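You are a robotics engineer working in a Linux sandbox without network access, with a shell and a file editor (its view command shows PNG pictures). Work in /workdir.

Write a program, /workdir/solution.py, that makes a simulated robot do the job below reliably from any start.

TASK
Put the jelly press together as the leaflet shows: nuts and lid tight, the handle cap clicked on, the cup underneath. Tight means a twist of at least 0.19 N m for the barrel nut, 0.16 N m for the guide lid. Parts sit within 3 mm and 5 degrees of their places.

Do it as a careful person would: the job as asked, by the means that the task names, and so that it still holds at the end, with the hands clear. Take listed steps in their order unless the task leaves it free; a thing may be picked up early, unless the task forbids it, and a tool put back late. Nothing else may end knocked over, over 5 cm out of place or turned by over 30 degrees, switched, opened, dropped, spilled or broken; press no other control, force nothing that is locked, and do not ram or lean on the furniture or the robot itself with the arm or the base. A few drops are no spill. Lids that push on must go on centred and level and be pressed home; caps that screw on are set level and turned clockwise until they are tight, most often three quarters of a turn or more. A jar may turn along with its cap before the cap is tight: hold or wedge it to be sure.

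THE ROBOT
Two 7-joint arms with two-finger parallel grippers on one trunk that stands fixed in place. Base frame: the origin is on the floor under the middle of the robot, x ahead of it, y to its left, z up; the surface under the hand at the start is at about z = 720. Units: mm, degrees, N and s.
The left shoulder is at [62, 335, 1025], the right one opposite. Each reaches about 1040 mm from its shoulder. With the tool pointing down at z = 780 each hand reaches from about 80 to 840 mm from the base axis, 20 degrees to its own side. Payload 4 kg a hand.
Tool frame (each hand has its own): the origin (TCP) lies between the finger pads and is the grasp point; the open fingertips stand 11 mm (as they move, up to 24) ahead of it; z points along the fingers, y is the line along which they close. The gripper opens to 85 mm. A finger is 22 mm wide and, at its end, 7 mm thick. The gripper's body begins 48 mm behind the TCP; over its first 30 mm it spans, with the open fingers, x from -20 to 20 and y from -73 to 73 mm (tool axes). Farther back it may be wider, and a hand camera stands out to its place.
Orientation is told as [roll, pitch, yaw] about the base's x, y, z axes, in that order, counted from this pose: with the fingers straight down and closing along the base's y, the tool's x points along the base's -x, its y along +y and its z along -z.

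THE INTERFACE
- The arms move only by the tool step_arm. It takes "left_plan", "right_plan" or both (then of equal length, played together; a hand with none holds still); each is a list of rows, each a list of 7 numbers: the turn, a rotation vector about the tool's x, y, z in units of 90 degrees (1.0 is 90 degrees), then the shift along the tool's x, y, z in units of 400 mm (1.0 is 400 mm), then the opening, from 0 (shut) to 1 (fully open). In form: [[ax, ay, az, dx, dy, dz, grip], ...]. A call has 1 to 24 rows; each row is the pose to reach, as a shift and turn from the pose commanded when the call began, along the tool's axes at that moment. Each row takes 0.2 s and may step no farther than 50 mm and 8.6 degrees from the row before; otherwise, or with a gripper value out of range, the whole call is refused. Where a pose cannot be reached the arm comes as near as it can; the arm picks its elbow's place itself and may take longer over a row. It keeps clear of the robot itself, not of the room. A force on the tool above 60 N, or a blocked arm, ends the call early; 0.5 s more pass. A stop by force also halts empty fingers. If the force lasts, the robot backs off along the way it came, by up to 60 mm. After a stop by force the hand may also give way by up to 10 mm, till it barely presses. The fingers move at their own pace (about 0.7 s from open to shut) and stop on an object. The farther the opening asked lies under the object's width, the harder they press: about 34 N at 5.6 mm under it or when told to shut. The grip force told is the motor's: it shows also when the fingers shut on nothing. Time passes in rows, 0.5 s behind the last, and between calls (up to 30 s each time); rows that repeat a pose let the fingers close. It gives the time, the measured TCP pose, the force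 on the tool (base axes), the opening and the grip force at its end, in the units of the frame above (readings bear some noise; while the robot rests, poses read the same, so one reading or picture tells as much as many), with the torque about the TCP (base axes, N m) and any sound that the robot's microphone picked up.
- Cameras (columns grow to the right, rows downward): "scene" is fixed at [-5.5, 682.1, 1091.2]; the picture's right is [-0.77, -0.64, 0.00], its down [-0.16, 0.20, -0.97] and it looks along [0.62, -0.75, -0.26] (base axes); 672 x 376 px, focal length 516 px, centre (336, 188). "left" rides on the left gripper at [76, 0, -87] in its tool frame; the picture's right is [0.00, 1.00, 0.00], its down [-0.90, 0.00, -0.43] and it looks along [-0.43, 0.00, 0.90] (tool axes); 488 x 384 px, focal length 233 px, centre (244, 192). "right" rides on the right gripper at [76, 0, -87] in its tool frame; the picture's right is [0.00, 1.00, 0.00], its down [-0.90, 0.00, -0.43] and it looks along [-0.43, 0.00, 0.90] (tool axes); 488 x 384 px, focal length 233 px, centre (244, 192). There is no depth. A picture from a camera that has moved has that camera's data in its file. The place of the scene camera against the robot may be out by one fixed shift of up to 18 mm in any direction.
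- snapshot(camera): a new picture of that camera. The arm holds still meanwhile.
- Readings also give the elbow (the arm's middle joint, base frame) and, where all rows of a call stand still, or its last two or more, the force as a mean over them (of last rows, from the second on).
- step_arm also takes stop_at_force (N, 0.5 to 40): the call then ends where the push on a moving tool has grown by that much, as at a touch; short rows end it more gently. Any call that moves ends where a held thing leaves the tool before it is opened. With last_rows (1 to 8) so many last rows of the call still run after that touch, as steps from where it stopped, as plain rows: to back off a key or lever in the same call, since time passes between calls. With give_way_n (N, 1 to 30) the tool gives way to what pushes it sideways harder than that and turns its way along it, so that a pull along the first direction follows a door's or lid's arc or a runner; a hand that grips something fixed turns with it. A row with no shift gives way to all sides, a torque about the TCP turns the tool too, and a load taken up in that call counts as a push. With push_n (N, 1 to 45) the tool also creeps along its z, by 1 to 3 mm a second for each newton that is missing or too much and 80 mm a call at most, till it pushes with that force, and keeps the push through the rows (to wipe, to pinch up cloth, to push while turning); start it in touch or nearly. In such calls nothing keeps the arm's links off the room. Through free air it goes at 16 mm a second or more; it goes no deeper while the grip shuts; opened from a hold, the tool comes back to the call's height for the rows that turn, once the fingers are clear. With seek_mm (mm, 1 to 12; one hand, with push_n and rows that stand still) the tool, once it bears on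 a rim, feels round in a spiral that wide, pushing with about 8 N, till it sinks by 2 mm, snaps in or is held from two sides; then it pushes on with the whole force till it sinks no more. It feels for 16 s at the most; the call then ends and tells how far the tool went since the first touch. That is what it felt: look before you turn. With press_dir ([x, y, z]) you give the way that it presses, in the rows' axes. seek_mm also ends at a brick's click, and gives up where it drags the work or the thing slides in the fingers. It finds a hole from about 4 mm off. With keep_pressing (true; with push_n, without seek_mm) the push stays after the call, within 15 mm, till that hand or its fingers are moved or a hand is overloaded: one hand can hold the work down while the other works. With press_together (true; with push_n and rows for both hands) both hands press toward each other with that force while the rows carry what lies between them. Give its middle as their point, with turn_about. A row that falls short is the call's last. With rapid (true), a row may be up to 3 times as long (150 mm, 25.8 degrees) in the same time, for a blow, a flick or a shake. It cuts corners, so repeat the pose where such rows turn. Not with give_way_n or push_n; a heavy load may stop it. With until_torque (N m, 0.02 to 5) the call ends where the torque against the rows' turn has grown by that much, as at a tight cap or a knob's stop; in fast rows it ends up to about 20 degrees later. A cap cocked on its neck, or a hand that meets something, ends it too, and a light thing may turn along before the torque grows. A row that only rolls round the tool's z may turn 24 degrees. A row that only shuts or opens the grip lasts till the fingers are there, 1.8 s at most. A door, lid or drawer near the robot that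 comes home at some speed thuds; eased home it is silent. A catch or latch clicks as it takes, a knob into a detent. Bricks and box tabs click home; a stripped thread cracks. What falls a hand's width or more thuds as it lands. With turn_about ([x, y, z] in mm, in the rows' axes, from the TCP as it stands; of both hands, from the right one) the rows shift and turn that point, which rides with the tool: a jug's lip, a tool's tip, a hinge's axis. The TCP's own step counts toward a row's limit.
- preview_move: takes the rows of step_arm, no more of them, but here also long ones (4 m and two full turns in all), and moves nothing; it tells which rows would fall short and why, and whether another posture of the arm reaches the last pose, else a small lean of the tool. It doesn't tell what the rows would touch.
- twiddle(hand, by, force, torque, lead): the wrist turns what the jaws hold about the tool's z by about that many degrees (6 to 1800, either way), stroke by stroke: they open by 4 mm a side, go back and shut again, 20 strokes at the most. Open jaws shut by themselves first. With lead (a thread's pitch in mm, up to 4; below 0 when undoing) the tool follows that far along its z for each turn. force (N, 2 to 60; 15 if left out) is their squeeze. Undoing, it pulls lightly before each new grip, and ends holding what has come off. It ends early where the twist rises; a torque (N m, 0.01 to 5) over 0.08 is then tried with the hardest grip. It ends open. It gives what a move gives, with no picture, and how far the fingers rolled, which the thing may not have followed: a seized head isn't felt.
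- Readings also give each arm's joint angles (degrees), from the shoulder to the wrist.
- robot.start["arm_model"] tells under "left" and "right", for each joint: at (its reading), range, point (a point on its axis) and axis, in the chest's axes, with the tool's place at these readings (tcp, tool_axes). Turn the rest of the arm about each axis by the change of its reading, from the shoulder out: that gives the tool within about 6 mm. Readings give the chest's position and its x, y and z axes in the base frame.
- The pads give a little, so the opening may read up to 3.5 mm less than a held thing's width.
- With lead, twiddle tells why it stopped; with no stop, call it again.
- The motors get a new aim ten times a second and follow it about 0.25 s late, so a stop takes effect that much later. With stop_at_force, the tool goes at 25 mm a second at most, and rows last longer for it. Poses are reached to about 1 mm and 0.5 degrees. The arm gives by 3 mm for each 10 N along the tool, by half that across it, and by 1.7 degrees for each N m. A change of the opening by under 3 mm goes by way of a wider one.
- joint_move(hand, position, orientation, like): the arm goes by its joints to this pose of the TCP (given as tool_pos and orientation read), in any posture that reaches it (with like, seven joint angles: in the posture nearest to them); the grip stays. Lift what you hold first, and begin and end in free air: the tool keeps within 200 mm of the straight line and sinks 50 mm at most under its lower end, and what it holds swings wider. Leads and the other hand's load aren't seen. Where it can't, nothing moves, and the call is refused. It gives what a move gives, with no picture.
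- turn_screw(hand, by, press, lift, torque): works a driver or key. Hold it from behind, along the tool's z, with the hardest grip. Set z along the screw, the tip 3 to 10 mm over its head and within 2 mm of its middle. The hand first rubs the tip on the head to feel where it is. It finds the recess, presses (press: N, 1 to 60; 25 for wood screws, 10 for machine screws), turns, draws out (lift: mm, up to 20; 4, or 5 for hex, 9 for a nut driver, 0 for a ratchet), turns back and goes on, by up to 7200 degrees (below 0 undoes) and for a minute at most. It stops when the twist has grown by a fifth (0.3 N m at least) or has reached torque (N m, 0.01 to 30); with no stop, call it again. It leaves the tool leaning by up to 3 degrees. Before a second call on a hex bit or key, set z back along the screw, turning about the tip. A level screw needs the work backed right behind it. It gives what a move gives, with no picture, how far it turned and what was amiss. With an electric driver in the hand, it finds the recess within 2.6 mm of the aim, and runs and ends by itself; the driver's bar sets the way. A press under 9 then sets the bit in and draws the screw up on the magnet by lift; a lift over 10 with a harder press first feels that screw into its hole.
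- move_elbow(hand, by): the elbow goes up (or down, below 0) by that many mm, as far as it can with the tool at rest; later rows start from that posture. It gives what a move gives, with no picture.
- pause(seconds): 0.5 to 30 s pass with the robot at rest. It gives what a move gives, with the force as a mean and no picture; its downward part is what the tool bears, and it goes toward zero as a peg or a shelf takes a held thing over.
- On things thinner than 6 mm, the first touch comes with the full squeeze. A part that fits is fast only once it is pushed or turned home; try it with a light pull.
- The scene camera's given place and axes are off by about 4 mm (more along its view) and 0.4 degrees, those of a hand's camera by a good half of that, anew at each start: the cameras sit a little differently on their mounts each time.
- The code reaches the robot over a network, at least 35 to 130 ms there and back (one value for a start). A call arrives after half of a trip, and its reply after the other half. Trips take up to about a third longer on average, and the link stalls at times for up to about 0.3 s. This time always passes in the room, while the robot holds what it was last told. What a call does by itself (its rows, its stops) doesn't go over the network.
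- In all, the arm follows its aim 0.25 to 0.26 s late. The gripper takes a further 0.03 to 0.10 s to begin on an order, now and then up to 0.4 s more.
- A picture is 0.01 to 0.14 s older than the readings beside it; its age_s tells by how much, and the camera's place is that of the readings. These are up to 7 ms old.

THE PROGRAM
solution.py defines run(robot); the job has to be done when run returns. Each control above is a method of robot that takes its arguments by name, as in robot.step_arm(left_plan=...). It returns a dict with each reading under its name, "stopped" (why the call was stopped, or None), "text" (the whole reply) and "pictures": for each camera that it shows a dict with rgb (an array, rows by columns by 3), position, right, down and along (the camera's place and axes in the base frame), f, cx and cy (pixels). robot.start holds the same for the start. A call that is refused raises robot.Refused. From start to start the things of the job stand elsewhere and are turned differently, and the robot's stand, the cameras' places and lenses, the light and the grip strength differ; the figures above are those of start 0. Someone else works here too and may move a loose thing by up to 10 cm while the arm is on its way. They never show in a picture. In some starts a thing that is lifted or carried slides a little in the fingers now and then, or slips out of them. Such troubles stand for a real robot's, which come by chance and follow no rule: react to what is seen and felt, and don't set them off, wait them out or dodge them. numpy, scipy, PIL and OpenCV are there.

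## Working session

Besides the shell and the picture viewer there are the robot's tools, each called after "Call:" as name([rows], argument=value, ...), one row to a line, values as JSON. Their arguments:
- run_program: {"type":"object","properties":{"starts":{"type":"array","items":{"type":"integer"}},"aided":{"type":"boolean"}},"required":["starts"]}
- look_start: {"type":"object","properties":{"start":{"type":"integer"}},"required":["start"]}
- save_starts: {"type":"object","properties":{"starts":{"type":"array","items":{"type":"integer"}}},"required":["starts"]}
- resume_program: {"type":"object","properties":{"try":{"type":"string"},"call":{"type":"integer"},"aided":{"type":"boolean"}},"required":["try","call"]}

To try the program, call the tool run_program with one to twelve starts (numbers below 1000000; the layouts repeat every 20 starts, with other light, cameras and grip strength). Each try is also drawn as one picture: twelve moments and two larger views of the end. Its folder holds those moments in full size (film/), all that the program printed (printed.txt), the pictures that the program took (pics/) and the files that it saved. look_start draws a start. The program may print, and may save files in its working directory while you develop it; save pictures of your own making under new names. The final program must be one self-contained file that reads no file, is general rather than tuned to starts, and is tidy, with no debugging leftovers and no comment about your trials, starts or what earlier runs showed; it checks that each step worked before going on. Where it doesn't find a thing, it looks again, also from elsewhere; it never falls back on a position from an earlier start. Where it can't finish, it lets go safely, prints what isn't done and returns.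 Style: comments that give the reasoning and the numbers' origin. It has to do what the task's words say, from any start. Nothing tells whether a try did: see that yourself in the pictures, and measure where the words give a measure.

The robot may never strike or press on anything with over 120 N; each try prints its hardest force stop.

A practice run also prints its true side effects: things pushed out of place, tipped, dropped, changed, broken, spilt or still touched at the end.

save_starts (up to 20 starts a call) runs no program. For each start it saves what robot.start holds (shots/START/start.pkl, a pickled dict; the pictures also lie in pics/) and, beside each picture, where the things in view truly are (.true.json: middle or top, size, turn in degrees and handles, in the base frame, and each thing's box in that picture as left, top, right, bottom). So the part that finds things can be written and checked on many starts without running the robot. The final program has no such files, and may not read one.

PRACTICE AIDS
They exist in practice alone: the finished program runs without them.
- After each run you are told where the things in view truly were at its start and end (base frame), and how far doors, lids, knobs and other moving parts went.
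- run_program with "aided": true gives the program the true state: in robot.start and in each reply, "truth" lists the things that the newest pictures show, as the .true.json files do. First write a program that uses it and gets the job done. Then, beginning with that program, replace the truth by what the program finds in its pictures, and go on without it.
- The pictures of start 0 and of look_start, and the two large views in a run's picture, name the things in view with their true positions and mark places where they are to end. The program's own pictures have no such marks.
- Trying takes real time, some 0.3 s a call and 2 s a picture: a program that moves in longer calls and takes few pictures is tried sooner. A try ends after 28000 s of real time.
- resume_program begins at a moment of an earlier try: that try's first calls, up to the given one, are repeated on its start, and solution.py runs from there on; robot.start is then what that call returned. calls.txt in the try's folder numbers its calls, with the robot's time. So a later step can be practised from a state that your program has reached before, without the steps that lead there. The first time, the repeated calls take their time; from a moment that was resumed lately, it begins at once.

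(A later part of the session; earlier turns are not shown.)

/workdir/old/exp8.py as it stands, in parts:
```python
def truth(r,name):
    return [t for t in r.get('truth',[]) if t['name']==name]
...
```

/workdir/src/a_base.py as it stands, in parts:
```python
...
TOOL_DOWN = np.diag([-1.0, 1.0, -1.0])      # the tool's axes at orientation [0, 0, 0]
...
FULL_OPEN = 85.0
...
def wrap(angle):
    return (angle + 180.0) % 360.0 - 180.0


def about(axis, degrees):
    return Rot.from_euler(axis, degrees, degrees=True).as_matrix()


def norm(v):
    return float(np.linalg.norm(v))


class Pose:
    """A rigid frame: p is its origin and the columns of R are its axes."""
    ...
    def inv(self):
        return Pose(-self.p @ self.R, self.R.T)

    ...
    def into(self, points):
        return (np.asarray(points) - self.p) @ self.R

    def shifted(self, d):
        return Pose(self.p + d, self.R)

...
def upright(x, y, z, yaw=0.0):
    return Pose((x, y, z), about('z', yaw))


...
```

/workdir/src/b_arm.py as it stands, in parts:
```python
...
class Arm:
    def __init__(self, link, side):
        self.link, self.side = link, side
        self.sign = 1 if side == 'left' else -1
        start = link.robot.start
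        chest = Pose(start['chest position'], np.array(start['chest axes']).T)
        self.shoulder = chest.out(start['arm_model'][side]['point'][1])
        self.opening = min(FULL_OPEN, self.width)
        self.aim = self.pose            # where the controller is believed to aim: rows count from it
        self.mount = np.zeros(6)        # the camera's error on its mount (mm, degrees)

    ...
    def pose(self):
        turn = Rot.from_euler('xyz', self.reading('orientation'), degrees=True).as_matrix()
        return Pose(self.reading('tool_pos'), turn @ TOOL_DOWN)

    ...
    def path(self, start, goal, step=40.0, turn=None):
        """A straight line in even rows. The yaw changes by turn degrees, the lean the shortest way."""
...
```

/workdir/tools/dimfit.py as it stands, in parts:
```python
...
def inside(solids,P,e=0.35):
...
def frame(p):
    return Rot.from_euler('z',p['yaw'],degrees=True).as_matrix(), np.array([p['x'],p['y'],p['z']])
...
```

```bash
cd /workdir; python - <<'E'
import sys,pickle,glob,json,re; sys.path[:0]=['/workdir/src']
from a_base import *
for s in (0,13):
    L=[l for l in open(f'runs/011_start{s}/log.txt') if l.startswith(('far','near','ring'))]
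    fs=[f for f in sorted(glob.glob(f'runs/011_start{s}/pics/*.json')) if '000_' not in f]
    for l,f in zip(L,fs):
        a=[np.array(x.split(),float) for x in re.findall(r'\[(.*?)\]',l)]
        T=Pose(a[0],Rot.from_euler('xyz',a[1],degrees=True).as_matrix()@TOOL_DOWN); p=json.load(open(f))
        print(s,f[-14:],T.into(p['position']).round(2),(T.R.T@p['along']).round(4),(T.R.T@p['right']).round(4))
E
```

```text
0 /008_left.json [ 74.88  -0.44 -87.43] [-4.300e-01  7.000e-04  9.028e-01] [ 8.e-04  1.e+00 -4.e-04]
0 /010_left.json [ 75.19  -0.24 -87.74] [-4.300e-01 -5.000e-04  9.028e-01] [9.e-04 1.e+00 9.e-04]
0 /012_left.json [ 74.95  -0.18 -87.58] [-4.301e-01 -6.000e-04  9.028e-01] [4.e-04 1.e+00 6.e-04]
0 /015_left.json [ 75.85  -0.32 -87.76] [-4.297e-01 -4.000e-04  9.029e-01] [-8.e-04  1.e+00  0.e+00]
0 /017_left.json [ 75.88   0.23 -87.54] [-0.432   0.0019  0.9018] [ 0.0011  1.     -0.0016]
0 /020_left.json [ 75.06   0.65 -87.64] [-0.4299 -0.002   0.9029] [-0.0017  0.9999  0.0013]
0 026_right.json [ 75.15  -0.34 -87.34] [-4.306e-01 -1.000e-04  9.025e-01] [-4.0000e-04  1.0001e+00 -0.0000e+00]
0 029_right.json [ 74.89  -0.41 -87.06] [-4.297e-01 -3.000e-04  9.030e-01] [9.000e-04 9.999e-01 8.000e-04]
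0 031_right.json [ 75.4   -0.68 -86.83] [-4.304e-01 -5.000e-04  9.026e-01] [-0.e+00  1.e+00  7.e-04]
0 034_right.json [ 75.03   0.21 -87.3 ] [-4.299e-01  1.000e-04  9.029e-01] [5.e-04 1.e+00 1.e-04]
0 036_right.json [ 76.12   0.51 -86.71] [-4.304e-01  3.000e-04  9.026e-01] [ 2.e-04  1.e+00 -2.e-04]
0 039_right.json [ 7.656e+01 -1.000e-02 -8.719e+01] [-4.299e-01  4.000e-04  9.029e-01] [ 1.e-04  1.e+00 -5.e-04]
13 /005_left.json [ 74.79  -0.13 -86.81] [-4.310e-01 -6.000e-04  9.023e-01] [-0.e+00  1.e+00  7.e-04]
13 /007_left.json [ 74.63   0.24 -88.25] [-4.280e-01  4.000e-04  9.038e-01] [1.4e-03 1.0e+00 1.0e-04]
13 /010_left.json [ 74.92   0.37 -87.25] [-4.314e-01 -8.000e-04  9.022e-01] [1.e-04 1.e+00 1.e-03]
13 /012_left.json [ 75.86  -0.78 -87.96] [-4.304e-01  4.000e-04  9.027e-01] [2.9e-03 1.0e+00 9.0e-04]
13 /015_left.json [ 76.45   0.13 -87.35] [-4.292e-01 -1.000e-04  9.032e-01] [7.e-04 1.e+00 5.e-04]
13 /017_left.json [ 75.53   0.96 -87.7 ] [-4.297e-01 -3.000e-04  9.029e-01] [-6.e-04  1.e+00  0.e+00]
13 024_right.json [ 7.535e+01 -8.000e-02 -8.734e+01] [-0.4306  0.0013  0.9026] [ 2.8e-03  1.0e+00 -2.0e-04]
13 026_right.json [ 7.485e+01 -7.000e-02 -8.740e+01] [-4.302e-01  5.000e-04  9.028e-01] [ 8.e-04  1.e+00 -2.e-04]
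13 029_right.json [ 74.93  -0.76 -87.19] [-0.4304  0.001   0.9026] [ 0.      1.     -0.0011]
13 032_right.json [ 75.59   0.26 -87.19] [-4.310e-01 -4.000e-04  9.023e-01] [9.e-04 1.e+00 9.e-04]
13 034_right.json [ 76.41   0.43 -86.64] [-4.307e-01 -6.000e-04  9.025e-01] [-1.0000e-04  1.0001e+00  6.0000e-04]
13 037_right.json [ 76.03  -0.83 -87.26] [-4.304e-01  6.000e-04  9.027e-01] [ 5.e-04  1.e+00 -4.e-04]
```

```bash
cd /workdir; cat > src/c_shapes.py <<'E'


# ---------------------------------------------------------------- the shapes of the things and of the hand

class Shape:
    """Solids in a thing's own frame: ('rod', x, y, r, z0, z1) along z, ('bore', ...) cut out, and
    ('box', x0, x1, y0, y1, z0, z1). Those under plain take up room but have no edges worth fitting."""

    def __init__(self, *solids, plain=()):
        self.drawn, self.solids = solids, solids + tuple(plain)
        points = np.vstack([self.edges(s, None)[0] for s in self.solids])
        self.low, self.high = points.min(0), points.max(0)
        self.middle = (self.low + self.high) / 2
        self.radius = float(np.linalg.norm(points - self.middle, axis=1).max())
        self.points = points

    def distance(self, points, filled=False):
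        """Signed distance from the surface, below 0 inside."""
        x, y, z = np.moveaxis(points, -1, 0)
        nearest = np.full(x.shape, np.inf)
        for kind, *s in self.solids:
            gaps = [np.maximum(s[-2] - z, z - s[-1])]
            if kind == 'box':
                gaps += [np.maximum(s[0] - x, x - s[1]), np.maximum(s[2] - y, y - s[3])]
            else:
                gaps += [np.hypot(x - s[0], y - s[1]) - s[2]]
            if kind != 'bore':
                outside = np.sqrt(sum(np.maximum(g, 0) ** 2 for g in gaps))
                nearest = np.minimum(nearest, outside + np.minimum(np.maximum.reduce(gaps), 0))
            elif not filled:
                nearest = np.maximum(nearest, -np.maximum(gaps[0] - 1, gaps[1]))
        return nearest

    @staticmethod
    def edges(solid, eye):
        """Points about 3.5 mm apart on a solid's edges and on its outline from the eye, with their directions."""
        kind, *s = solid
        points, directions = [], []

        def line(a, b):
            a, b = np.array(a, float), np.array(b, float)
            count = min(30, max(2, round(norm(b - a) / 3.5)))
            points.append(a + np.outer((np.arange(count) + 0.5) / count, b - a))
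            directions.append(np.tile((b - a) / norm(b - a), (count, 1)))

        if kind == 'box':
            for a, b in itertools.combinations(itertools.product(s[0:2], s[2:4], s[4:6]), 2):
                if sum(p != q for p, q in zip(a, b)) == 1:
                    line(a, b)
        else:
            x, y, r, z0, z1 = s
            a = np.linspace(0, 2 * np.pi, max(12, 4 * round(r / 1.8)), endpoint=False)
            for z in (z0, z1):
                points.append(np.c_[x + r * np.cos(a), y + r * np.sin(a), np.full(len(a), z)])
                directions.append(np.c_[-np.sin(a), np.cos(a), 0 * a])
            if kind == 'rod':
                sides = np.arange(4) * np.pi / 2
                if eye is not None:
                    half = math.acos(r / max(r, math.hypot(eye[0] - x, eye[1] - y)))
                    sides = math.atan2(eye[1] - y, eye[0] - x) + np.array([-half, half])
                for b in sides:
                    foot = (x + r * math.cos(b), y + r * math.sin(b))
                    line((*foot, z0), (*foot, z1))
        return np.vstack(points), np.vstack(directions)

    def hides(self, points, eye):
        """Which of the points have this shape between them and the eye."""
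        rays = eye - points
        rays /= np.linalg.norm(rays, axis=1)[:, None]
        to_middle = self.middle - points
        along = (to_middle * rays).sum(1)
        near = (np.linalg.norm(to_middle - along[:, None] * rays, axis=1) < self.radius) & (along > -self.radius)
        steps = np.r_[np.arange(0, 8, 0.7), np.arange(8, 2 * self.radius + 8, 2.0)]
        steps = np.maximum(along[near] - self.radius, 0)[:, None] + steps
        hidden = np.zeros(len(points), bool)
        hidden[near] = (self.distance(points[near, None] + steps[..., None] * rays[near, None]) < -0.3).any(1)
        return hidden

    def outline(self, eye):
        """The edge points that can be seen from the eye, and their directions."""
        points, directions = (np.vstack(part) for part in zip(*(self.edges(s, eye) for s in self.drawn)))
        seen = ~self.hides(points, eye)
        return points[seen], directions[seen]


# Sizes in mm, measured from close pictures and from the opening when gripped. The stand's origin is on the
# table under its hole, with x along the studs and -y to its front; each part's is under its axis.
STUD_X = 65.0
BASE_TOP, PLATE_TOP, PLATE_FRONT, PLATE_SIDE = 14.0, 98.0, -34.0, 82.0
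SHAPES = {
    'stand': Shape(('box', -85, 85, -65, 85, 0, BASE_TOP), ('box', -PLATE_SIDE, PLATE_SIDE, PLATE_FRONT, 78, 88, PLATE_TOP),
                   ('bore', 0, 0, 25.7, 88, PLATE_TOP),
                   plain=[('box', -30, 30, 58, 78, BASE_TOP, 88), ('rod', -STUD_X, 0, 3, PLATE_TOP, 119),
                          ('rod', STUD_X, 0, 3, PLATE_TOP, 119)]),
    'barrel': Shape(('rod', 0, 0, 24.6, 0, 60), ('bore', 0, 0, 22, 2.5, 60), ('box', 23.5, 77, -8.5, 8.5, 26, 30),
                    ('box', -77, -23.5, -8.5, 8.5, 26, 30), ('bore', STUD_X, 0, 3.8, 26, 30), ('bore', -STUD_X, 0, 3.8, 26, 30)),
    'nut': Shape(('rod', 0, 0, 12.2, 5.5, 16), ('bore', 0, 0, 3.4, 5.5, 16), plain=[('rod', 0, 0, 6, 0, 5.5)]),
    'basket': Shape(('rod', 0, 0, 21.1, 0, 67), ('bore', 0, 0, 19.3, 3, 67)),
    'plunger': Shape(('rod', 0, 0, 18.3, 0, 15), ('rod', 0, 0, 5, 15, 105), ('rod', 0, 0, 3.5, 105, 129)),
    'lid': Shape(('rod', 0, 0, 28.9, 0, 24.3), ('rod', 0, 0, 11, 24.3, 32), ('bore', 0, 0, 5.8, 0, 32)),
    'bar': Shape(('box', -45, 45, -9, 9, 0, 14), ('bore', 0, 0, 4.1, 0, 14)),
    'cap': Shape(('rod', 0, 0, 9.9, 0, 13), plain=[('rod', 0, 0, 6, 13, 15.5)]),
    'cup': Shape(('rod', 0, 0, 28.5, 0, 42), ('bore', 0, 0, 25.4, 3, 42), ('box', -6.7, 6.7, -82, -27.8, 28, 38.5)),
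}


class Thing:
    def __init__(self, kind, pose=None, shape=None):
        self.kind, self.pose, self.shape = kind, pose, shape or SHAPES[kind]

    @property
    def middle(self):
        return self.pose.out(self.shape.middle)

    def gap(self, points):
        return self.shape.distance(self.pose.into(points), filled=True)


def tips_ahead(opening):
    """The fingertips swing on 57 mm links: 11 mm ahead of the TCP when open, 25 when shut."""
    return 11.0 + math.sqrt(57.15 ** 2 - (37.7 - (FULL_OPEN - opening) / 2) ** 2) - 43.0


def finger_pieces(opening):
    """The corners of the pads, the links and the palm as convex pieces in the tool frame."""
    half, tip = opening / 2, tips_ahead(min(opening, FULL_OPEN))
    pad = [(half, tip), (half + 7, tip), (half + 12.5, tip - 5), (half + 13, tip - 28), (half, tip - 38)]
    outer = [(half + 2, tip - 30), (half + 18, tip - 28), (half + 32, tip - 38), (63 + half / 4, -70), (60, -90), (30, -80)]
    inner = [(half + 1, tip - 37), (half + 14, tip - 37), (24, -62), (7, -62)]
    palm = [(0, -48), (17, -48), (42, -72), (42, -90), (0, -90)]
    return [np.array([(x, side * y, z) for y, z in outline for x in (-depth, depth)])
            for outline, depth in ((pad, 11), (outer, 14), (inner, 20), (palm, 20)) for side in (-1, 1)]


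# Behind the fingers, as one hand's camera sees the other hand: wrist, cable box, camera, its stalk, sensor bar.
HAND_BACK = Shape(('rod', 0, 0, 38, -150, -90), ('rod', 0, 0, 40, -300, -150), ('box', -55, -30, -19, 19, -118, -76),
                  ('box', 64, 101, -15, 15, -113, -76), ('box', 38, 70, -5, 5, -124, -99), ('box', 37, 83, -47, 47, -160, -131))


def hand_points(opening):
    """Points over the hand's surface, in the tool frame."""
    points = [HAND_BACK.points[::2]]
    for corners in finger_pieces(opening):
        ring = corners.reshape(-1, 2, 3)
        rim = np.vstack([np.linspace(a, b, 1 + math.ceil(norm(b[0] - a[0]) / 9), endpoint=False)
                         for a, b in zip(ring, np.roll(ring, 1, axis=0))])
        points += [rim[:, 0], rim[:, 1], rim.mean(1)]
    return np.vstack(points)
E
cat > src/d_vision.py <<'E'


# ---------------------------------------------------------------- seeing

def sample(image, uv, how=cv2.INTER_LINEAR):
    uv = np.nan_to_num(uv).clip(-1e4, 1e4).astype(np.float32)
    if uv.ndim == 2:
        return sample(image, uv[:, None], how)[:, 0]
    return cv2.remap(image, uv[..., 0], uv[..., 1], how, borderMode=cv2.BORDER_CONSTANT)


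def edge_field(lab, blur=0.7):
    """Each pixel's edge as a vector at twice its angle, nearing length 1 for a clear edge whatever its
    contrast or sign. Grain is about 1 unit of Lab a pixel, so edges count from 2 on."""
    smooth = cv2.GaussianBlur(lab, (0, 0), blur)
    gx, gy = (cv2.Scharr(smooth, cv2.CV_32F, *d, scale=1 / 32) for d in ((1, 0), (0, 1)))
    xx, yy, xy = (gx * gx).sum(2), (gy * gy).sum(2), (gx * gy).sum(2)
    return np.dstack([xx - yy, 2 * xy]) / (xx + yy + 2.0 ** 2)[..., None]


def doubled(normals):
    x, y = normals.T
    return np.c_[x * x - y * y, 2 * x * y]


class View:
    """One picture of a hand's camera."""

    def __init__(self, picture, arm):
        self.arm, self.tool, self.rgb = arm, arm.pose, np.ascontiguousarray(picture['rgb'], np.uint8)
        axes = np.array([picture['right'], picture['down'], picture['along']], float).T
        self.given = Pose(picture['position'], Rot.from_matrix(axes).as_matrix())
        self.f, self.centre = picture['f'], np.array([picture['cx'], picture['cy']]) - 0.5
        self.lab = cv2.cvtColor(self.rgb.astype(np.float32) / 255, cv2.COLOR_RGB2Lab) * np.float32([1, 0.7, 0.7])
        self.field = edge_field(self.lab)
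        # What the hand covers, with 5 pixels to spare for the camera's error on its mount.
        covered = np.zeros(self.rgb.shape[:2], np.uint8)
        for corners in finger_pieces(arm.width):
            uv = self.project(self.tool.out(corners), self.given)
            cv2.fillConvexPoly(covered, cv2.convexHull(uv.round().astype(np.int32)), 1)
        covered[[0, -1]] = covered[:, [0, -1]] = 1
        self.free = np.float32(1 - cv2.dilate(covered, np.ones((9, 9), np.uint8)))

    def camera(self, mount=None):
        mount = self.arm.mount if mount is None else mount
        return (self.given @ Pose(mount[:3], Rot.from_rotvec(mount[3:], degrees=True).as_matrix())).shifted(-self.arm.drift)

    def project(self, points, camera=None):
        q = (camera or self.camera()).into(points)
        return self.centre + self.f * q[..., :2] / np.maximum(q[..., 2:], 1.0)

    def outline(self, thing, others=()):
        """The thing's edge points in sight: in its own frame, in the picture, and their normals there."""
        camera = self.camera()
        if sample(self.free, self.project(thing.pose.out(thing.shape.points[::7]), camera)).max() < 1:
            return np.zeros((0, 3)), np.zeros((0, 2)), np.zeros((0, 2))
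        own, directions = thing.shape.outline(thing.pose.into(camera.p))
        points = thing.pose.out(own)
        uv = self.project(points, camera)
        along = self.project(thing.pose.out(own + 0.1 * directions), camera) - uv
        length = np.linalg.norm(along, axis=1)
        seen = (sample(self.free, uv) > 0.99) & (length > 0.01)
        for other in others:
            if other is not thing and seen.any():
                seen[seen] = ~other.shape.hides(other.pose.into(points[seen]), other.pose.into(camera.p))
        return own[seen], uv[seen], along[seen, ::-1] * [-1, 1] / length[seen, None]

    def find_edges(self, uv, normals, reach):
        """Looks along each normal for the strongest edge nearby; gives how far off it is and how strong."""
        steps = np.arange(-reach - 1, reach + 1.01, 0.25)
        lines = uv[:, None] + normals[:, None] * steps[:, None]
        sideways = normals[:, None, ::-1] * [-1, 1]
        profile = sum(sample(self.lab, lines + k * sideways, cv2.INTER_CUBIC) for k in (-1, 0, 1)) / 3
        slope = np.linalg.norm(profile[:, 4:] - profile[:, :-4], axis=2)
        before, here, after, steps = slope[:, :-2], slope[:, 1:-1], slope[:, 2:], steps[3:-3]
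        peaks = np.where((here >= after) & (here > before), here, 0)
        at = np.arange(len(uv)), np.argmax(peaks * np.exp(-0.5 * (steps / (0.6 * reach)) ** 2), axis=1)
        bend = np.minimum(before[at] - 2 * here[at] + after[at], -1e-6)
        return steps[at[1]] + 0.25 * np.clip(0.5 * (before[at] - after[at]) / bend, -1, 1), peaks[at]


def match(thing, views, others=()):
    """How well the pictures show the thing where it is thought to be: about 0.6 if they do, 0 to 0.2 if not."""
    total = count = 0
    for view in views:
        _, uv, normals = view.outline(thing, others)
        if len(uv):
            total += float((sample(view.field, uv) * doubled(normals)).sum())
            count += len(uv)
    return total / (count + 10)


ON_TABLE = (30, 30, 0, 0, 0, 30)         # how far a fit may shift (mm) and turn (degrees) a thing that stands
MOUNT_ERROR = (2.5, 2.5, 3.0, 0.3, 0.3, 0.3)    # the task's figures for the hands' cameras


def fit(thing, views, others=(), freedom=ON_TABLE, axes=np.eye(3), reaches=(4, 3, 2, 1.5, 1.5), calibrate=()):
    """Moves the thing along and about the axes until its edges lie on the pictures' edges (robust least
    squares). The cameras of the arms in calibrate are moved on their mounts along with it."""
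    start = thing.pose
    pivot = start.out(thing.shape.middle * [0, 0, 1])
    spread = np.concatenate([freedom, *[MOUNT_ERROR for _ in calibrate]]).astype(float)
    free = np.flatnonzero(spread)
    x = np.concatenate([np.zeros(6), *[arm.mount for arm in calibrate]])

    def place(x):
        turn = Rot.from_rotvec(axes @ x[3:6], degrees=True).as_matrix()
        thing.pose = Pose(pivot + turn @ (start.p - pivot) + axes @ x[:3], turn @ start.R)
        for k, arm in enumerate(calibrate, 1):
            arm.mount = x[6 * k:6 * k + 6].copy()

    def errors(x, found):
        place(x)
        return np.concatenate([((view.project(thing.pose.out(own)) - uv) * normals).sum(1) for view, own, uv, normals in found])

    for reach in reaches:
        found, trust = [], []
        for view in views:
            own, uv, normals = view.outline(thing, others)
            if len(own):
                off, strength = view.find_edges(uv, normals, reach)
                found.append((view, own, uv + normals * off[:, None], normals))
                trust.append(np.clip((strength - 1.5) / 7, 0, 1))
        if not found:
            return
        trust, error = np.concatenate(trust), errors(x, found)
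        slopes = np.array([(errors(x + 0.01 * np.eye(len(x))[k], found) - error) / 0.01 for k in free]).T
        prior, step = 1 / spread[free] ** 2, np.zeros(len(free))
        for _ in range(5):
            weighted = slopes.T * trust / (1 + ((error + slopes @ step) / (0.25 * reach)) ** 2)
            step = -np.linalg.solve(weighted @ slopes + np.diag(prior), weighted @ error + prior * x[free])
        x[free] += step
        place(x)
E
cat > tools/dev.py <<'E'
import sys,glob,json,pickle,re,time,types
import numpy as np, cv2
from PIL import Image
np.set_printoptions(suppress=True,linewidth=200)
def load(parts='abcdefghij'):
    m=types.ModuleType('sol'); src=''.join(open(f).read() for f in sorted(glob.glob('/workdir/src/*.py')) if f.split('/')[-1][0] in parts)
    exec(compile(src,'sol','exec'),m.__dict__); return m
S=load()
class FakeArm:
    def __init__(s,side): s.side=side; s.mount=np.zeros(6); s.drift=np.zeros(3); s.width=85.; s.pose=None
NOM=S.Pose((75.6,0,-87.3),np.array([[0,1,0],[-.9028,0,-.43],[-.43,0,.9028]]).T)
def pic(f):
    j=json.load(open(f[:-4]+'.json')); j['rgb']=np.array(Image.open(f).convert('RGB')); return j
def view(f,arm,width=85.,tool=None):
    j=pic(f); cam=S.Pose(j['position'],S.Rot.from_matrix(np.array([j['right'],j['down'],j['along']]).T).as_matrix())
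    arm.pose=tool or cam@NOM.inv(); arm.width=width; v=S.View(j,arm); v.name=f.split('/')[-1]; return v
KIND={'press stand':'stand','catch cup':'cup','press barrel':'barrel','pierced basket':'basket','plunger':'plunger','handle bar':'bar','barrel nut':'nut','guide lid':'lid','handle cap':'cap'}
def things(truth):
    out=[]
    for t in truth:
        if t['name'] in KIND:
            k=KIND[t['name']]; P=S.upright(*t['centre'][:2],t['foot_top_z'][0],t['yaw'])
            P=S.Pose(P.out({'stand':(0,-10,0),'cup':(0,26.7,0)}.get(k,(0,0,0))),P.R)
            if not any(o.kind==k and S.norm(o.pose.p-P.p)<5 for o in out): out.append(S.Thing(k,P))
    return out
def survey(s,run='011'):
    d=f'/workdir/runs/{run}_start{s}'; arms={k:FakeArm(k) for k in('left','right')}
    L=[l for l in open(d+'/log.txt') if l.startswith(('far','near','ring'))]
    fs=[f for f in sorted(glob.glob(d+'/pics/*.png')) if '000_' not in f]; V=[]
    for l,f in zip(L,fs):
        a=[np.array(x.split(),float) for x in re.findall(r'\[(.*?)\]',l)]
        V.append(view(f,arms[l.split()[1]],tool=S.Pose(a[0],S.Rot.from_euler('xyz',a[1],degrees=True).as_matrix()@S.TOOL_DOWN)))
    return V,arms,pickle.load(open(d+'/truth.pkl','rb'))
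STARTS=[0,1,3,5,9,11,12,13,14,16,18,19]
def draw(v,ths,sc=2,crop=None,others=None,mask=False,size=None):
    uvs=[v.outline(t,ths if others is None else others)[1] for t in ths]; uv=np.vstack(uvs)
    lo,hi=np.array([0,0]),np.array([488,384])
    if crop and len(uv): lo=np.maximum(uv.min(0)-crop,0).astype(int);hi=np.minimum(uv.max(0)+crop,hi).astype(int)
    if size: sc=size/max(hi-lo)
    im=(255*(v.rgb/255.)**.7)
    if mask: im[...,2]+=(1-v.free)*70
    im=cv2.resize(im.clip(0,255).astype('u1')[lo[1]:hi[1],lo[0]:hi[0]],None,fx=sc,fy=sc,interpolation=cv2.INTER_CUBIC)
    for p in (uv-lo+.5)*sc-.5: cv2.circle(im,(int(round(p[0])),int(round(p[1]))),1,(255,0,255),-1)
    return np.ascontiguousarray(im[::-1,::-1])
def sheet(ims,cols,f='/workdir/view/a.png'):
    w=max(i.shape[1] for i in ims);h=max(i.shape[0] for i in ims)
    W=np.zeros((h*((len(ims)+cols-1)//cols),w*cols,3),np.uint8)
    for k,i in enumerate(ims): W[k//cols*h:k//cols*h+i.shape[0],k%cols*w:k%cols*w+i.shape[1]]=i
    Image.fromarray(W).save(f)
E
cat > /tmp/t1.py <<'E'
import sys; sys.path.insert(0,'/workdir/tools')
from dev import *
fs=sorted(glob.glob('/workdir/runs/004_start4/pics/*left.png'))[-6:]
a=FakeArm('left'); ims=[]
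for f,g in zip(fs,(1,.7,.5,.3,.12,0)):
    v=view(f,a,85*g); im=(255*(v.rgb/255.)**.6); im[...,2]+=(1-v.free)*80; ims.append(im.clip(0,255).astype('u1')[::-1,::-1])
for s in (12,14):
    V,arms,tr=survey(s); im=(255*(V[1].rgb/255.)**.6); im[...,2]+=(1-V[1].free)*80; ims.append(im.clip(0,255).astype('u1')[::-1,::-1])
sheet(ims,4)
print(len(S.hand_points(40)))
for s in STARTS:
    V,arms,tr=survey(s); T=things(tr); st=[t for t in T if t.kind=='stand'][0]; p0=st.pose
    t=time.time(); S.fit(st,V,T,reaches=(6,5,4,3,2,1.5,1.5),calibrate=list(arms.values()))
    out=[]
    for side,a in arms.items():
        W=[v for v in V if v.arm is a]
        A=np.vstack([np.c_[v.tool.R,np.eye(3)[:,:2]] for v in W]); b=np.concatenate([v.given.p-v.tool.p for v in W])
        x=np.linalg.lstsq(A,b,rcond=None)[0]; out.append((x.round(2),round((A@x-b).std(),2)))
    print(s,(st.pose.p-p0.p).round(2),round(S.wrap(st.pose.yaw-p0.yaw),2),'m %.2f'%S.match(st,V,T),*[a.mount.round(2) for a in arms.values()],'%.1fs'%(time.time()-t));print('    ',out)
E
python /tmp/t1.py
```

```text
1080
0 [ 0.31 -0.48  0.  ] 0.07 m 0.68 [-0.2   0.38 -0.39  0.17  0.18 -0.23] [-0.8   1.15 -2.14  0.17  0.06 -0.04] 1.3s
     [(array([ 75.45,   0.06, -87.67,   0.53,  -0.21]), np.float64(0.11)), (array([ 75.69,   0.06, -87.05,   0.34,  -0.66]), np.float64(0.18))]
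1 [-0.43 -0.6   0.  ] -0.0 m 0.64 [-3.11 -0.04 -2.29 -0.15  0.38  0.25] [ 1.29  2.3  -5.86  0.2  -0.06 -0.18] 1.3s
     [(array([ 75.97,  -0.01, -87.86,  -0.66,  -0.36]), np.float64(0.33)), (array([ 75.86,   0.12, -87.39,  -0.2 ,   0.55]), np.float64(0.45))]
3 [-0.85  0.37  0.  ] 0.42 m 0.65 [-1.85  3.11 -4.43  0.12 -0.09  0.19] [ 0.78 -0.19 -3.83  0.26 -0.22 -0.22] 1.3s
     [(array([ 75.7 ,  -0.06, -87.69,   0.22,  -0.48]), np.float64(0.35)), (array([ 75.94,  -0.21, -87.2 ,  -0.24,  -0.53]), np.float64(0.18))]
5 [ 1.53 -1.44  0.  ] -0.2 m 0.69 [-4.03  2.55 -4.62  0.15  0.45 -0.03] [-1.48  0.14  1.27 -0.07  0.06  0.39] 1.2s
     [(array([ 75.59,  -0.16, -87.6 ,   0.38,   0.7 ]), np.float64(0.22)), (array([ 75.56,   0.08, -87.18,   1.01,  -0.53]), np.float64(0.29))]
9 [-1.07 -0.14  0.  ] -0.06 m 0.64 [ 0.26  0.49 -0.81 -0.26  0.11 -0.06] [ 2.07 -0.47 -1.36 -0.18 -0.1  -0.35] 1.3s
     [(array([ 75.81,   0.  , -87.69,  -0.37,   0.21]), np.float64(0.19)), (array([ 75.77,   0.18, -87.07,  -0.05,   0.44]), np.float64(0.23))]
11 [0.05 0.76 0.  ] -0.13 m 0.63 [ 2.42  2.44  4.21 -0.08 -0.01  0.11] [ 1.79  2.03 -2.84  0.32  0.02 -0.11] 1.3s
     [(array([ 75.81,   0.07, -87.55,   0.03,   0.9 ]), np.float64(0.23)), (array([ 75.76,   0.05, -87.15,   0.72,   0.27]), np.float64(0.18))]
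12 [ 0.42 -0.86  0.  ] 0.11 m 0.65 [-0.51  1.41 -0.68 -0.04  0.17 -0.08] [-1.02  1.53 -4.65  0.17 -0.06  0.1 ] 1.2s
     [(array([ 75.79,   0.25, -87.77,   0.87,  -0.59]), np.float64(0.34)), (array([ 75.92,   0.19, -87.08,   0.43,  -1.24]), np.float64(0.3))]
13 [0.22 0.41 0.  ] 0.06 m 0.66 [-0.19  3.15  0.34  0.14 -0.09 -0.04] [-1.06  0.96 -2.14 -0.16 -0.03 -0.17] 1.2s
     [(array([ 75.65,   0.11, -87.61,   0.82,   0.3 ]), np.float64(0.29)), (array([ 75.76,  -0.12, -87.19,   0.63,  -0.35]), np.float64(0.22))]
14 [ 0.71 -0.26  0.  ] 0.13 m 0.67 [-1.71 -0.33 -0.08  0.32 -0.11  0.05] [ 0.09  0.53 -3.32  0.05 -0.06 -0.13] 1.1s
     [(array([ 75.58,  -0.09, -87.65,   0.71,  -0.16]), np.float64(0.18)), (array([ 75.74,  -0.07, -87.15,  -0.06,  -0.69]), np.float64(0.21))]
16 [ 0.08 -1.14  0.  ] -0.27 m 0.69 [ 0.21 -0.28 -4.83  0.17 -0.02 -0.1 ] [ 1.38  1.24 -0.32  0.03  0.04 -0.21] 1.2s
     [(array([ 75.77,  -0.05, -87.66,   0.26,  -0.75]), np.float64(0.1)), (array([ 75.61,  -0.31, -87.2 ,  -0.43,  -0.22]), np.float64(0.31))]
18 [-0.04  0.68  0.  ] 0.08 m 0.64 [ 0.24  0.72  4.05  0.13 -0.02 -0.23] [ 0.24  0.55 -2.78  0.01 -0.06 -0.03] 1.2s
     [(array([ 75.68,  -0.14, -87.61,   0.44,   0.66]), np.float64(0.19)), (array([ 75.8 ,   0.04, -87.22,   0.82,  -0.09]), np.float64(0.2))]
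19 [0.61 0.6  0.  ] 0.12 m 0.68 [-0.62  2.11  0.39  0.04 -0.04  0.11] [-1.88  1.99 -1.09  0.29  0.2   0.01] 1.3s
     [(array([ 75.74,   0.09, -87.52,   0.38,   0.17]), np.float64(0.23)), (array([ 75.73,  -0.21, -87.21,   0.58,   0.06]), np.float64(0.18))]
```

View /workdir/view/a.png

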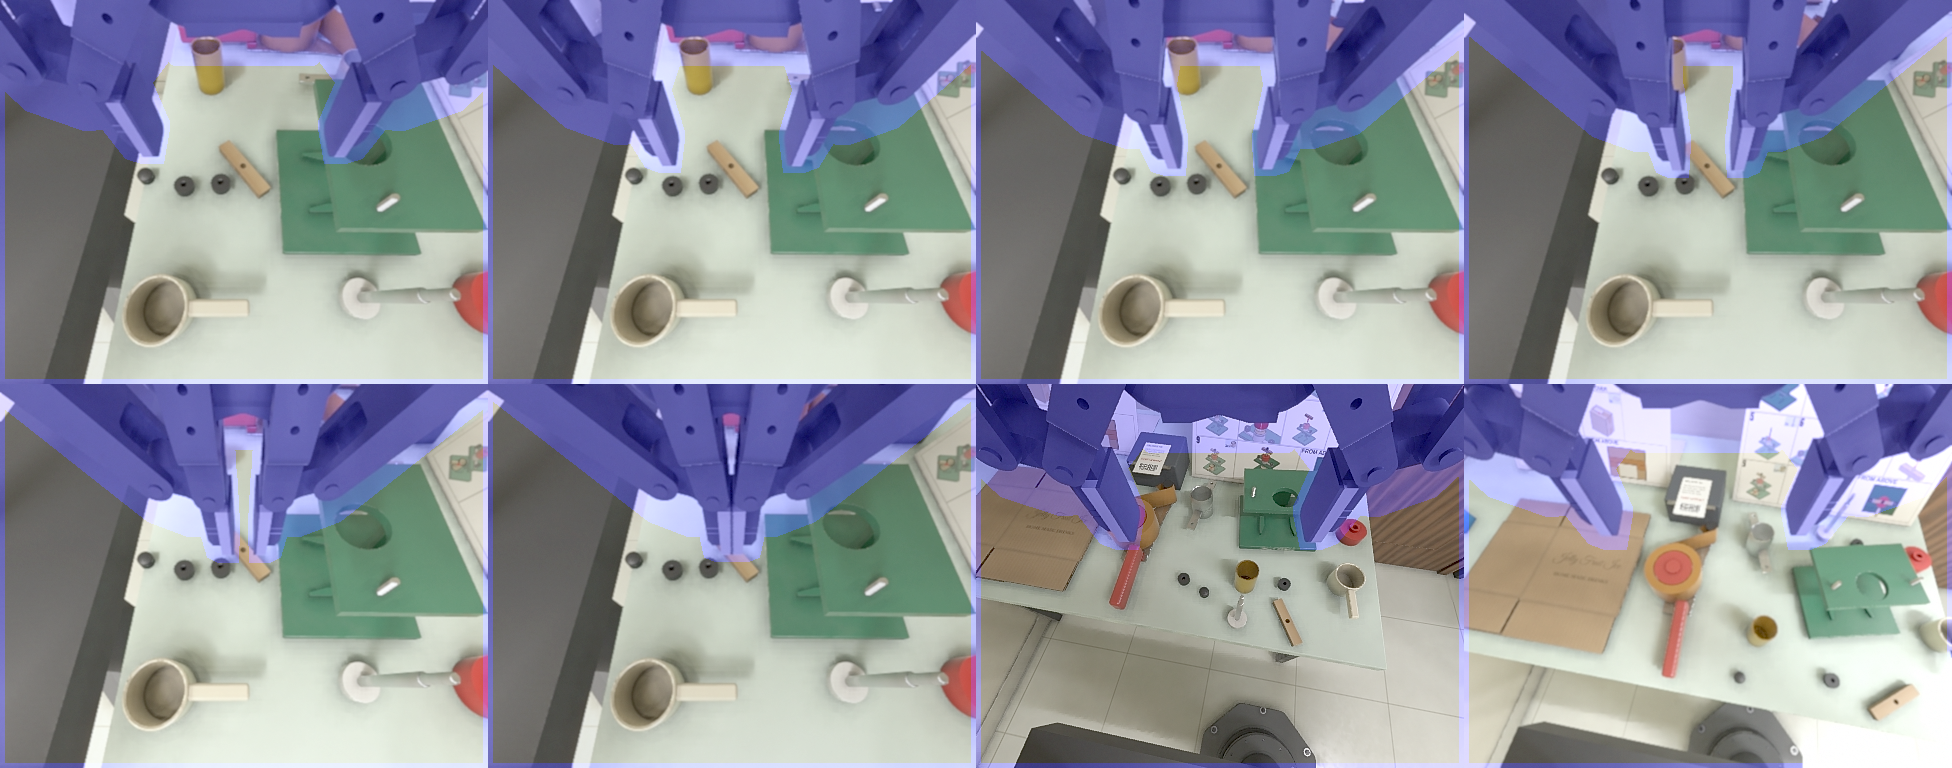

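```bash
cd /workdir; cat > /tmp/t2.py <<'E'
import sys; sys.path.insert(0,'/workdir/tools')
from dev import *
rows=[]
for s in STARTS:
    V,arms,tr=survey(s); T=things(tr); st=[t for t in T if t.kind=='stand'][0]; tp=st.pose
    res={}
    for mode in('given','tool'):
        if mode=='tool':
            for v in V: v.g0=v.given; v.given=S.Pose(v.tool.out(NOM.p),v.given.R)
        S.fit(st,V,T,reaches=(6,5,4,3,2,1.5,1.5),calibrate=list(arms.values())); p0=st.pose
        d=[]
        for v in V[2:6]+V[8:]:
            S.fit(st,[v],T,reaches=(2,1.5,1.5)); d.append(np.r_[(st.pose.p-p0.p)[:2],S.wrap(st.pose.yaw-p0.yaw)]); st.pose=p0
        res[mode]=np.array(d); res[mode+'e']=(p0.p-tp.p)[:2]
    print(s,'given',res['given'].std(0).round(2),res['givene'].round(2),'tool',res['tool'].std(0).round(2),res['toole'].round(2))
    rows.append(np.r_[res['given'].std(0),res['tool'].std(0),res['givene'],res['toole']])
print(np.sqrt((np.array(rows)**2).mean(0)).round(2))
E
python /tmp/t2.py
```

```text
0 given [0.15 0.35 0.05] [ 0.31 -0.48] tool [0.19 0.17 0.06] [-0.12 -0.06]
1 given [0.13 0.29 0.13] [-0.43 -0.6 ] tool [0.34 0.36 0.16] [ 0.14 -0.68]
3 given [0.3  0.23 0.04] [-0.85  0.37] tool [0.22 0.32 0.05] [-0.75  0.79]
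5 given [0.3  0.3  0.05] [ 1.53 -1.44] tool [0.15 0.2  0.05] [ 0.45 -0.83]
9 given [0.3  0.19 0.12] [-1.07 -0.14] tool [0.15 0.21 0.1 ] [-0.76 -0.45]
11 given [0.36 0.5  0.12] [0.05 0.76] tool [0.28 0.21 0.09] [-0.19 -0.07]
12 given [0.41 0.13 0.05] [ 0.42 -0.86] tool [0.44 0.38 0.06] [-0.19  0.02]
13 given [0.11 0.4  0.04] [0.22 0.41] tool [0.17 0.2  0.08] [-0.48  0.35]
14 given [0.27 0.33 0.15] [ 0.71 -0.26] tool [0.37 0.24 0.15] [0.54 0.34]
16 given [0.65 0.55 0.16] [ 0.08 -1.14] tool [0.34 0.59 0.12] [ 0.26 -0.85]
18 given [0.27 0.38 0.07] [-0.04  0.68] tool [0.28 0.17 0.11] [-0.58  0.38]
19 given [0.13 0.44 0.08] [0.61 0.6 ] tool [0.07 0.29 0.06] [0.19 0.44]
[0.32 0.36 0.1  0.27 0.3  0.1  0.68 0.74 0.45 0.52]
```

```bash
cd /workdir; python - <<'E'
s=open('src/d_vision.py').read()
s=s.replace("""        self.given = Pose(picture['position'], Rot.from_matrix(axes).as_matrix())
""","""        # The camera's place is taken from the tool's reading, since the moves are measured by that too.
        self.given = Pose(self.tool.out(arm.camera_at), Rot.from_matrix(axes).as_matrix())
""")
s=s.replace("""    def camera(self, mount=None):
        mount = self.arm.mount if mount is None else mount
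        return (self.given @ Pose(mount[:3], Rot.from_rotvec(mount[3:], degrees=True).as_matrix())).shifted(-self.arm.drift)
""","""    def camera(self):
        mount = self.arm.mount
        return self.given @ Pose(mount[:3], Rot.from_rotvec(mount[3:], degrees=True).as_matrix())
""")
s=s.replace("uv = self.project(self.tool.out(corners), self.given)","uv = self.project(self.tool.out(corners))")
open('src/d_vision.py','w').write(s)
s=open('tools/dev.py').read()
s=s.replace("s.drift=np.zeros(3)","s.camera_at=np.array([75.7,0,-87.4])")
open('tools/dev.py','w').write(s)
s=open('src/b_arm.py').read()
s=s.replace("        self.mount = np.zeros(6) ","        self.camera_at = self.pose.into(start['pictures'][side]['position'])\n        self.mount = np.zeros(6) ")
open('src/b_arm.py','w').write(s)
E
cat > tools/dims_all.py <<'E'
import sys; sys.path.insert(0,'/workdir/tools')
from dev import *
Sh=S.Shape
M={'stand':(lambda p:Sh(('box',-p['bw'],p['bw'],p['bf'],p['bb'],p['b0'],p['bh']),('box',-p['tw'],p['tw'],p['tf'],p['tb'],p['t0'],p['t1']),('bore',0,0,p['hr'],p['t0'],p['t1']),plain=[('box',-30,30,58,78,p['bh'],p['t0']),('rod',-65,0,3,p['t1'],119),('rod',65,0,3,p['t1'],119)]),
   dict(bw=85,bf=-65,bb=85,b0=0,bh=14,tw=82,tf=-34,tb=78,t0=88,t1=98,hr=25.7)),
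 'barrel':(lambda p:Sh(('rod',0,0,p['r'],p['z0'],p['h']),('bore',0,0,p['ri'],2.5,p['h']),('box',23.5,p['l'],-p['w'],p['w'],26,p['e']),('box',-p['l'],-23.5,-p['w'],p['w'],26,p['e']),('bore',p['x'],0,p['hr'],26,p['e']),('bore',-p['x'],0,p['hr'],26,p['e'])),dict(r=24.6,z0=0,h=60,ri=22,l=77,w=8.5,e=30,x=65,hr=3.8)),
 'nut':(lambda p:Sh(('rod',0,0,p['r'],p['z0'],p['h']),('bore',0,0,p['ri'],p['z0'],p['h'])),dict(r=12.2,z0=5.5,h=16,ri=3.4)),
 'basket':(lambda p:Sh(('rod',0,0,p['r'],p['z0'],p['h']),('bore',0,0,p['ri'],3,p['h'])),dict(r=21.1,z0=0,h=67,ri=19.3)),
 'plunger':(lambda p:Sh(('rod',0,0,p['r'],p['z0'],p['h']),('rod',0,0,p['rr'],p['h'],105),('rod',0,0,p['tr'],105,p['th'])),dict(r=18.3,z0=0,h=15,rr=5,tr=3.5,th=129)),
 'lid':(lambda p:Sh(('rod',0,0,p['r'],p['z0'],p['h']),('rod',0,0,p['br'],p['h'],p['bh']),('bore',0,0,p['ri'],0,p['bh'])),dict(r=28.9,z0=0,h=24.3,br=11,bh=32,ri=5.8)),
 'bar':(lambda p:Sh(('box',-p['l'],p['l'],-p['w'],p['w'],p['z0'],p['h']),('bore',0,0,p['ri'],0,p['h'])),dict(l=45,w=9,z0=0,h=14,ri=4.1)),
 'cap':(lambda p:Sh(('rod',0,0,p['r'],p['z0'],p['h'])),dict(r=9.9,z0=0,h=13)),
 'cup':(lambda p:Sh(('rod',0,0,p['r'],p['z0'],p['h']),('bore',0,0,p['ri'],3,p['h']),('box',-p['w'],p['w'],-p['l'],-27.8,p['h0'],p['h1'])),dict(r=28.5,z0=0,h=42,ri=25.4,w=6.7,l=82,h0=28,h1=38.5))}
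names=[(k,n) for k in M for n in M[k][1]]; x0=np.array([M[k][1][n] for k,n in names],float)
D=[]
for s in STARTS:
    V,arms,tr=survey(s); T=things(tr); st=[t for t in T if t.kind=='stand'][0]
    S.fit(st,V,T,reaches=(6,5,4,3,2,1.5),calibrate=list(arms.values()))
    for t in T: S.fit(t,V,T,reaches=(3,2))
    for v in V: v.field=None
    D.append((V,arms,T))
def pts(sh,eye): return np.vstack([sh.edges(q,eye)[0] for q in sh.drawn])
for it in range(6):
    H=np.eye(len(names))*.5; g=.5*(np.array([M[k][1][n] for k,n in names])-x0); back=[]; ss=0; sw=0
    for V,arms,T in D:
        n=len(names)+12+3*len(T); Hs=np.zeros((n,n)); gs=np.zeros(n)
        for ti,t in enumerate(T):
            f,p=M[t.kind]; t.shape=f(p); alt={q:f({**p,q:p[q]+1e-4}) for q in p}
            for v in V:
                own,uv,nr=v.outline(t,T)
                if len(own)<3: continue
                eye=t.pose.into(v.camera().p); allp=pts(t.shape,eye); idx=np.abs(own[:,None]-allp[None]).sum(2).argmin(1)
                off,stg=v.find_edges(uv,nr,1.5); w=np.clip((stg-1.5)/7,0,1)/(1+(off/.4)**2); J=np.zeros((len(own),n))
                d=lambda P:((v.project(P)-uv)*nr).sum(1)
                for q in p:
                    a=pts(alt[q],eye)
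                    if a.shape==allp.shape: J[:,names.index((t.kind,q))]=d(t.pose.out(a[idx]))/1e-4
                b=len(names)+(0 if v.arm.side=='left' else 6)
                for k in range(6):
                    v.arm.mount[k]+=1e-3; J[:,b+k]=d(t.pose.out(own))/1e-3; v.arm.mount[k]-=1e-3
                b=len(names)+12+3*ti
                J[:,b]=d(t.pose.out(own)+[1e-3,0,0])/1e-3;J[:,b+1]=d(t.pose.out(own)+[0,1e-3,0])/1e-3
                if t.kind in('stand','bar','cup','barrel'): J[:,b+2]=d(t.pose.out(own@S.about('z',1e-3).T))/1e-3
                Hs+=J.T@(J*w[:,None]); gs+=J.T@(w*-off); ss+=(w*off**2).sum(); sw+=w.sum()
        k=len(names); pr=np.r_[1/np.array(S.MOUNT_ERROR*2)**2,[.01]*(3*len(T))]
        Hl=Hs[k:,k:]+np.diag(pr); gl=gs[k:]+pr*np.r_[arms['left'].mount,arms['right'].mount,[0]*(3*len(T))]
        Hi=np.linalg.inv(Hl); H+=Hs[:k,:k]-Hs[:k,k:]@Hi@Hs[k:,:k]; g+=gs[:k]-Hs[:k,k:]@Hi@gl; back.append((Hi,gl,Hs[k:,:k]))
    dx=-np.linalg.solve(H,g)*1.5
    for (k,n),d in zip(names,dx): M[k][1][n]+=d
    for (V,arms,T),(Hi,gl,B) in zip(D,back):
        d=-Hi@(gl*1.5+B@dx); arms['left'].mount+=d[:6]; arms['right'].mount+=d[6:12]
        for ti,t in enumerate(T): e=d[12+3*ti:15+3*ti]; t.pose=S.Pose(t.pose.p+[e[0],e[1],0],t.pose.R@S.about('z',e[2]))
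    print(it,(ss/sw)**.5,np.mean([a.mount for _,A,_ in D for a in A.values()],0).round(2),flush=True)
for k in M: print(k,{n:round(float(v),2) for n,v in M[k][1].items()})
print(np.std([a.mount for _,A,_ in D for a in A.values()],0).round(2))
pickle.dump([({k:a.mount for k,a in A.items()},[(t.kind,t.pose.p,t.pose.yaw) for t in T]) for _,A,T in D],open('/workdir/tools/best.pkl','wb'))
E
time python tools/dims_all.py
```

```text
0 0.34959703887156296 [-0.26  0.44 -0.8   0.02  0.03 -0.04]
1 0.3083695756425959 [-0.29  0.19 -0.47 -0.    0.04 -0.04]
2 0.30279475154211405 [-0.3   0.09 -0.33 -0.01  0.04 -0.04]
3 0.30158913048587327 [-0.31  0.03 -0.27 -0.02  0.04 -0.04]
4 0.30115877217500536 [-0.31  0.   -0.24 -0.02  0.04 -0.04]
5 0.3009911533278164 [-0.32 -0.01 -0.23 -0.02  0.04 -0.04]
stand {'bw': 85.05, 'bf': -64.78, 'bb': 84.94, 'b0': 4.26, 'bh': 11.68, 'tw': 82.02, 'tf': -33.86, 'tb': 78.14, 't0': 87.29, 't1': 96.38, 'hr': 25.7}
barrel {'r': 24.36, 'z0': -0.0, 'h': 59.32, 'ri': 22.4, 'l': 77.02, 'w': 8.39, 'e': 29.67, 'x': 64.98, 'hr': 3.38}
nut {'r': 12.16, 'z0': 5.44, 'h': 15.09, 'ri': 3.13}
basket {'r': 21.06, 'z0': 1.29, 'h': 67.36, 'ri': 19.73}
plunger {'r': 18.24, 'z0': 1.77, 'h': 15.45, 'rr': 4.79, 'tr': 3.33, 'th': 127.92}
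lid {'r': 28.85, 'z0': 0.48, 'h': 23.97, 'br': 10.81, 'bh': 31.53, 'ri': 5.2}
bar {'l': 44.9, 'w': 8.97, 'z0': 0.24, 'h': 13.45, 'ri': 3.48}
cap {'r': 9.72, 'z0': 0.58, 'h': 11.71}
cup {'r': 28.38, 'z0': 1.17, 'h': 41.46, 'ri': 25.26, 'w': 6.27, 'l': 81.12, 'h0': 27.64, 'h1': 38.64}
[1.28 1.11 2.49 0.12 0.12 0.16]
real	1m31.609s
user	2m36.863s
sys	0m0.715s
```

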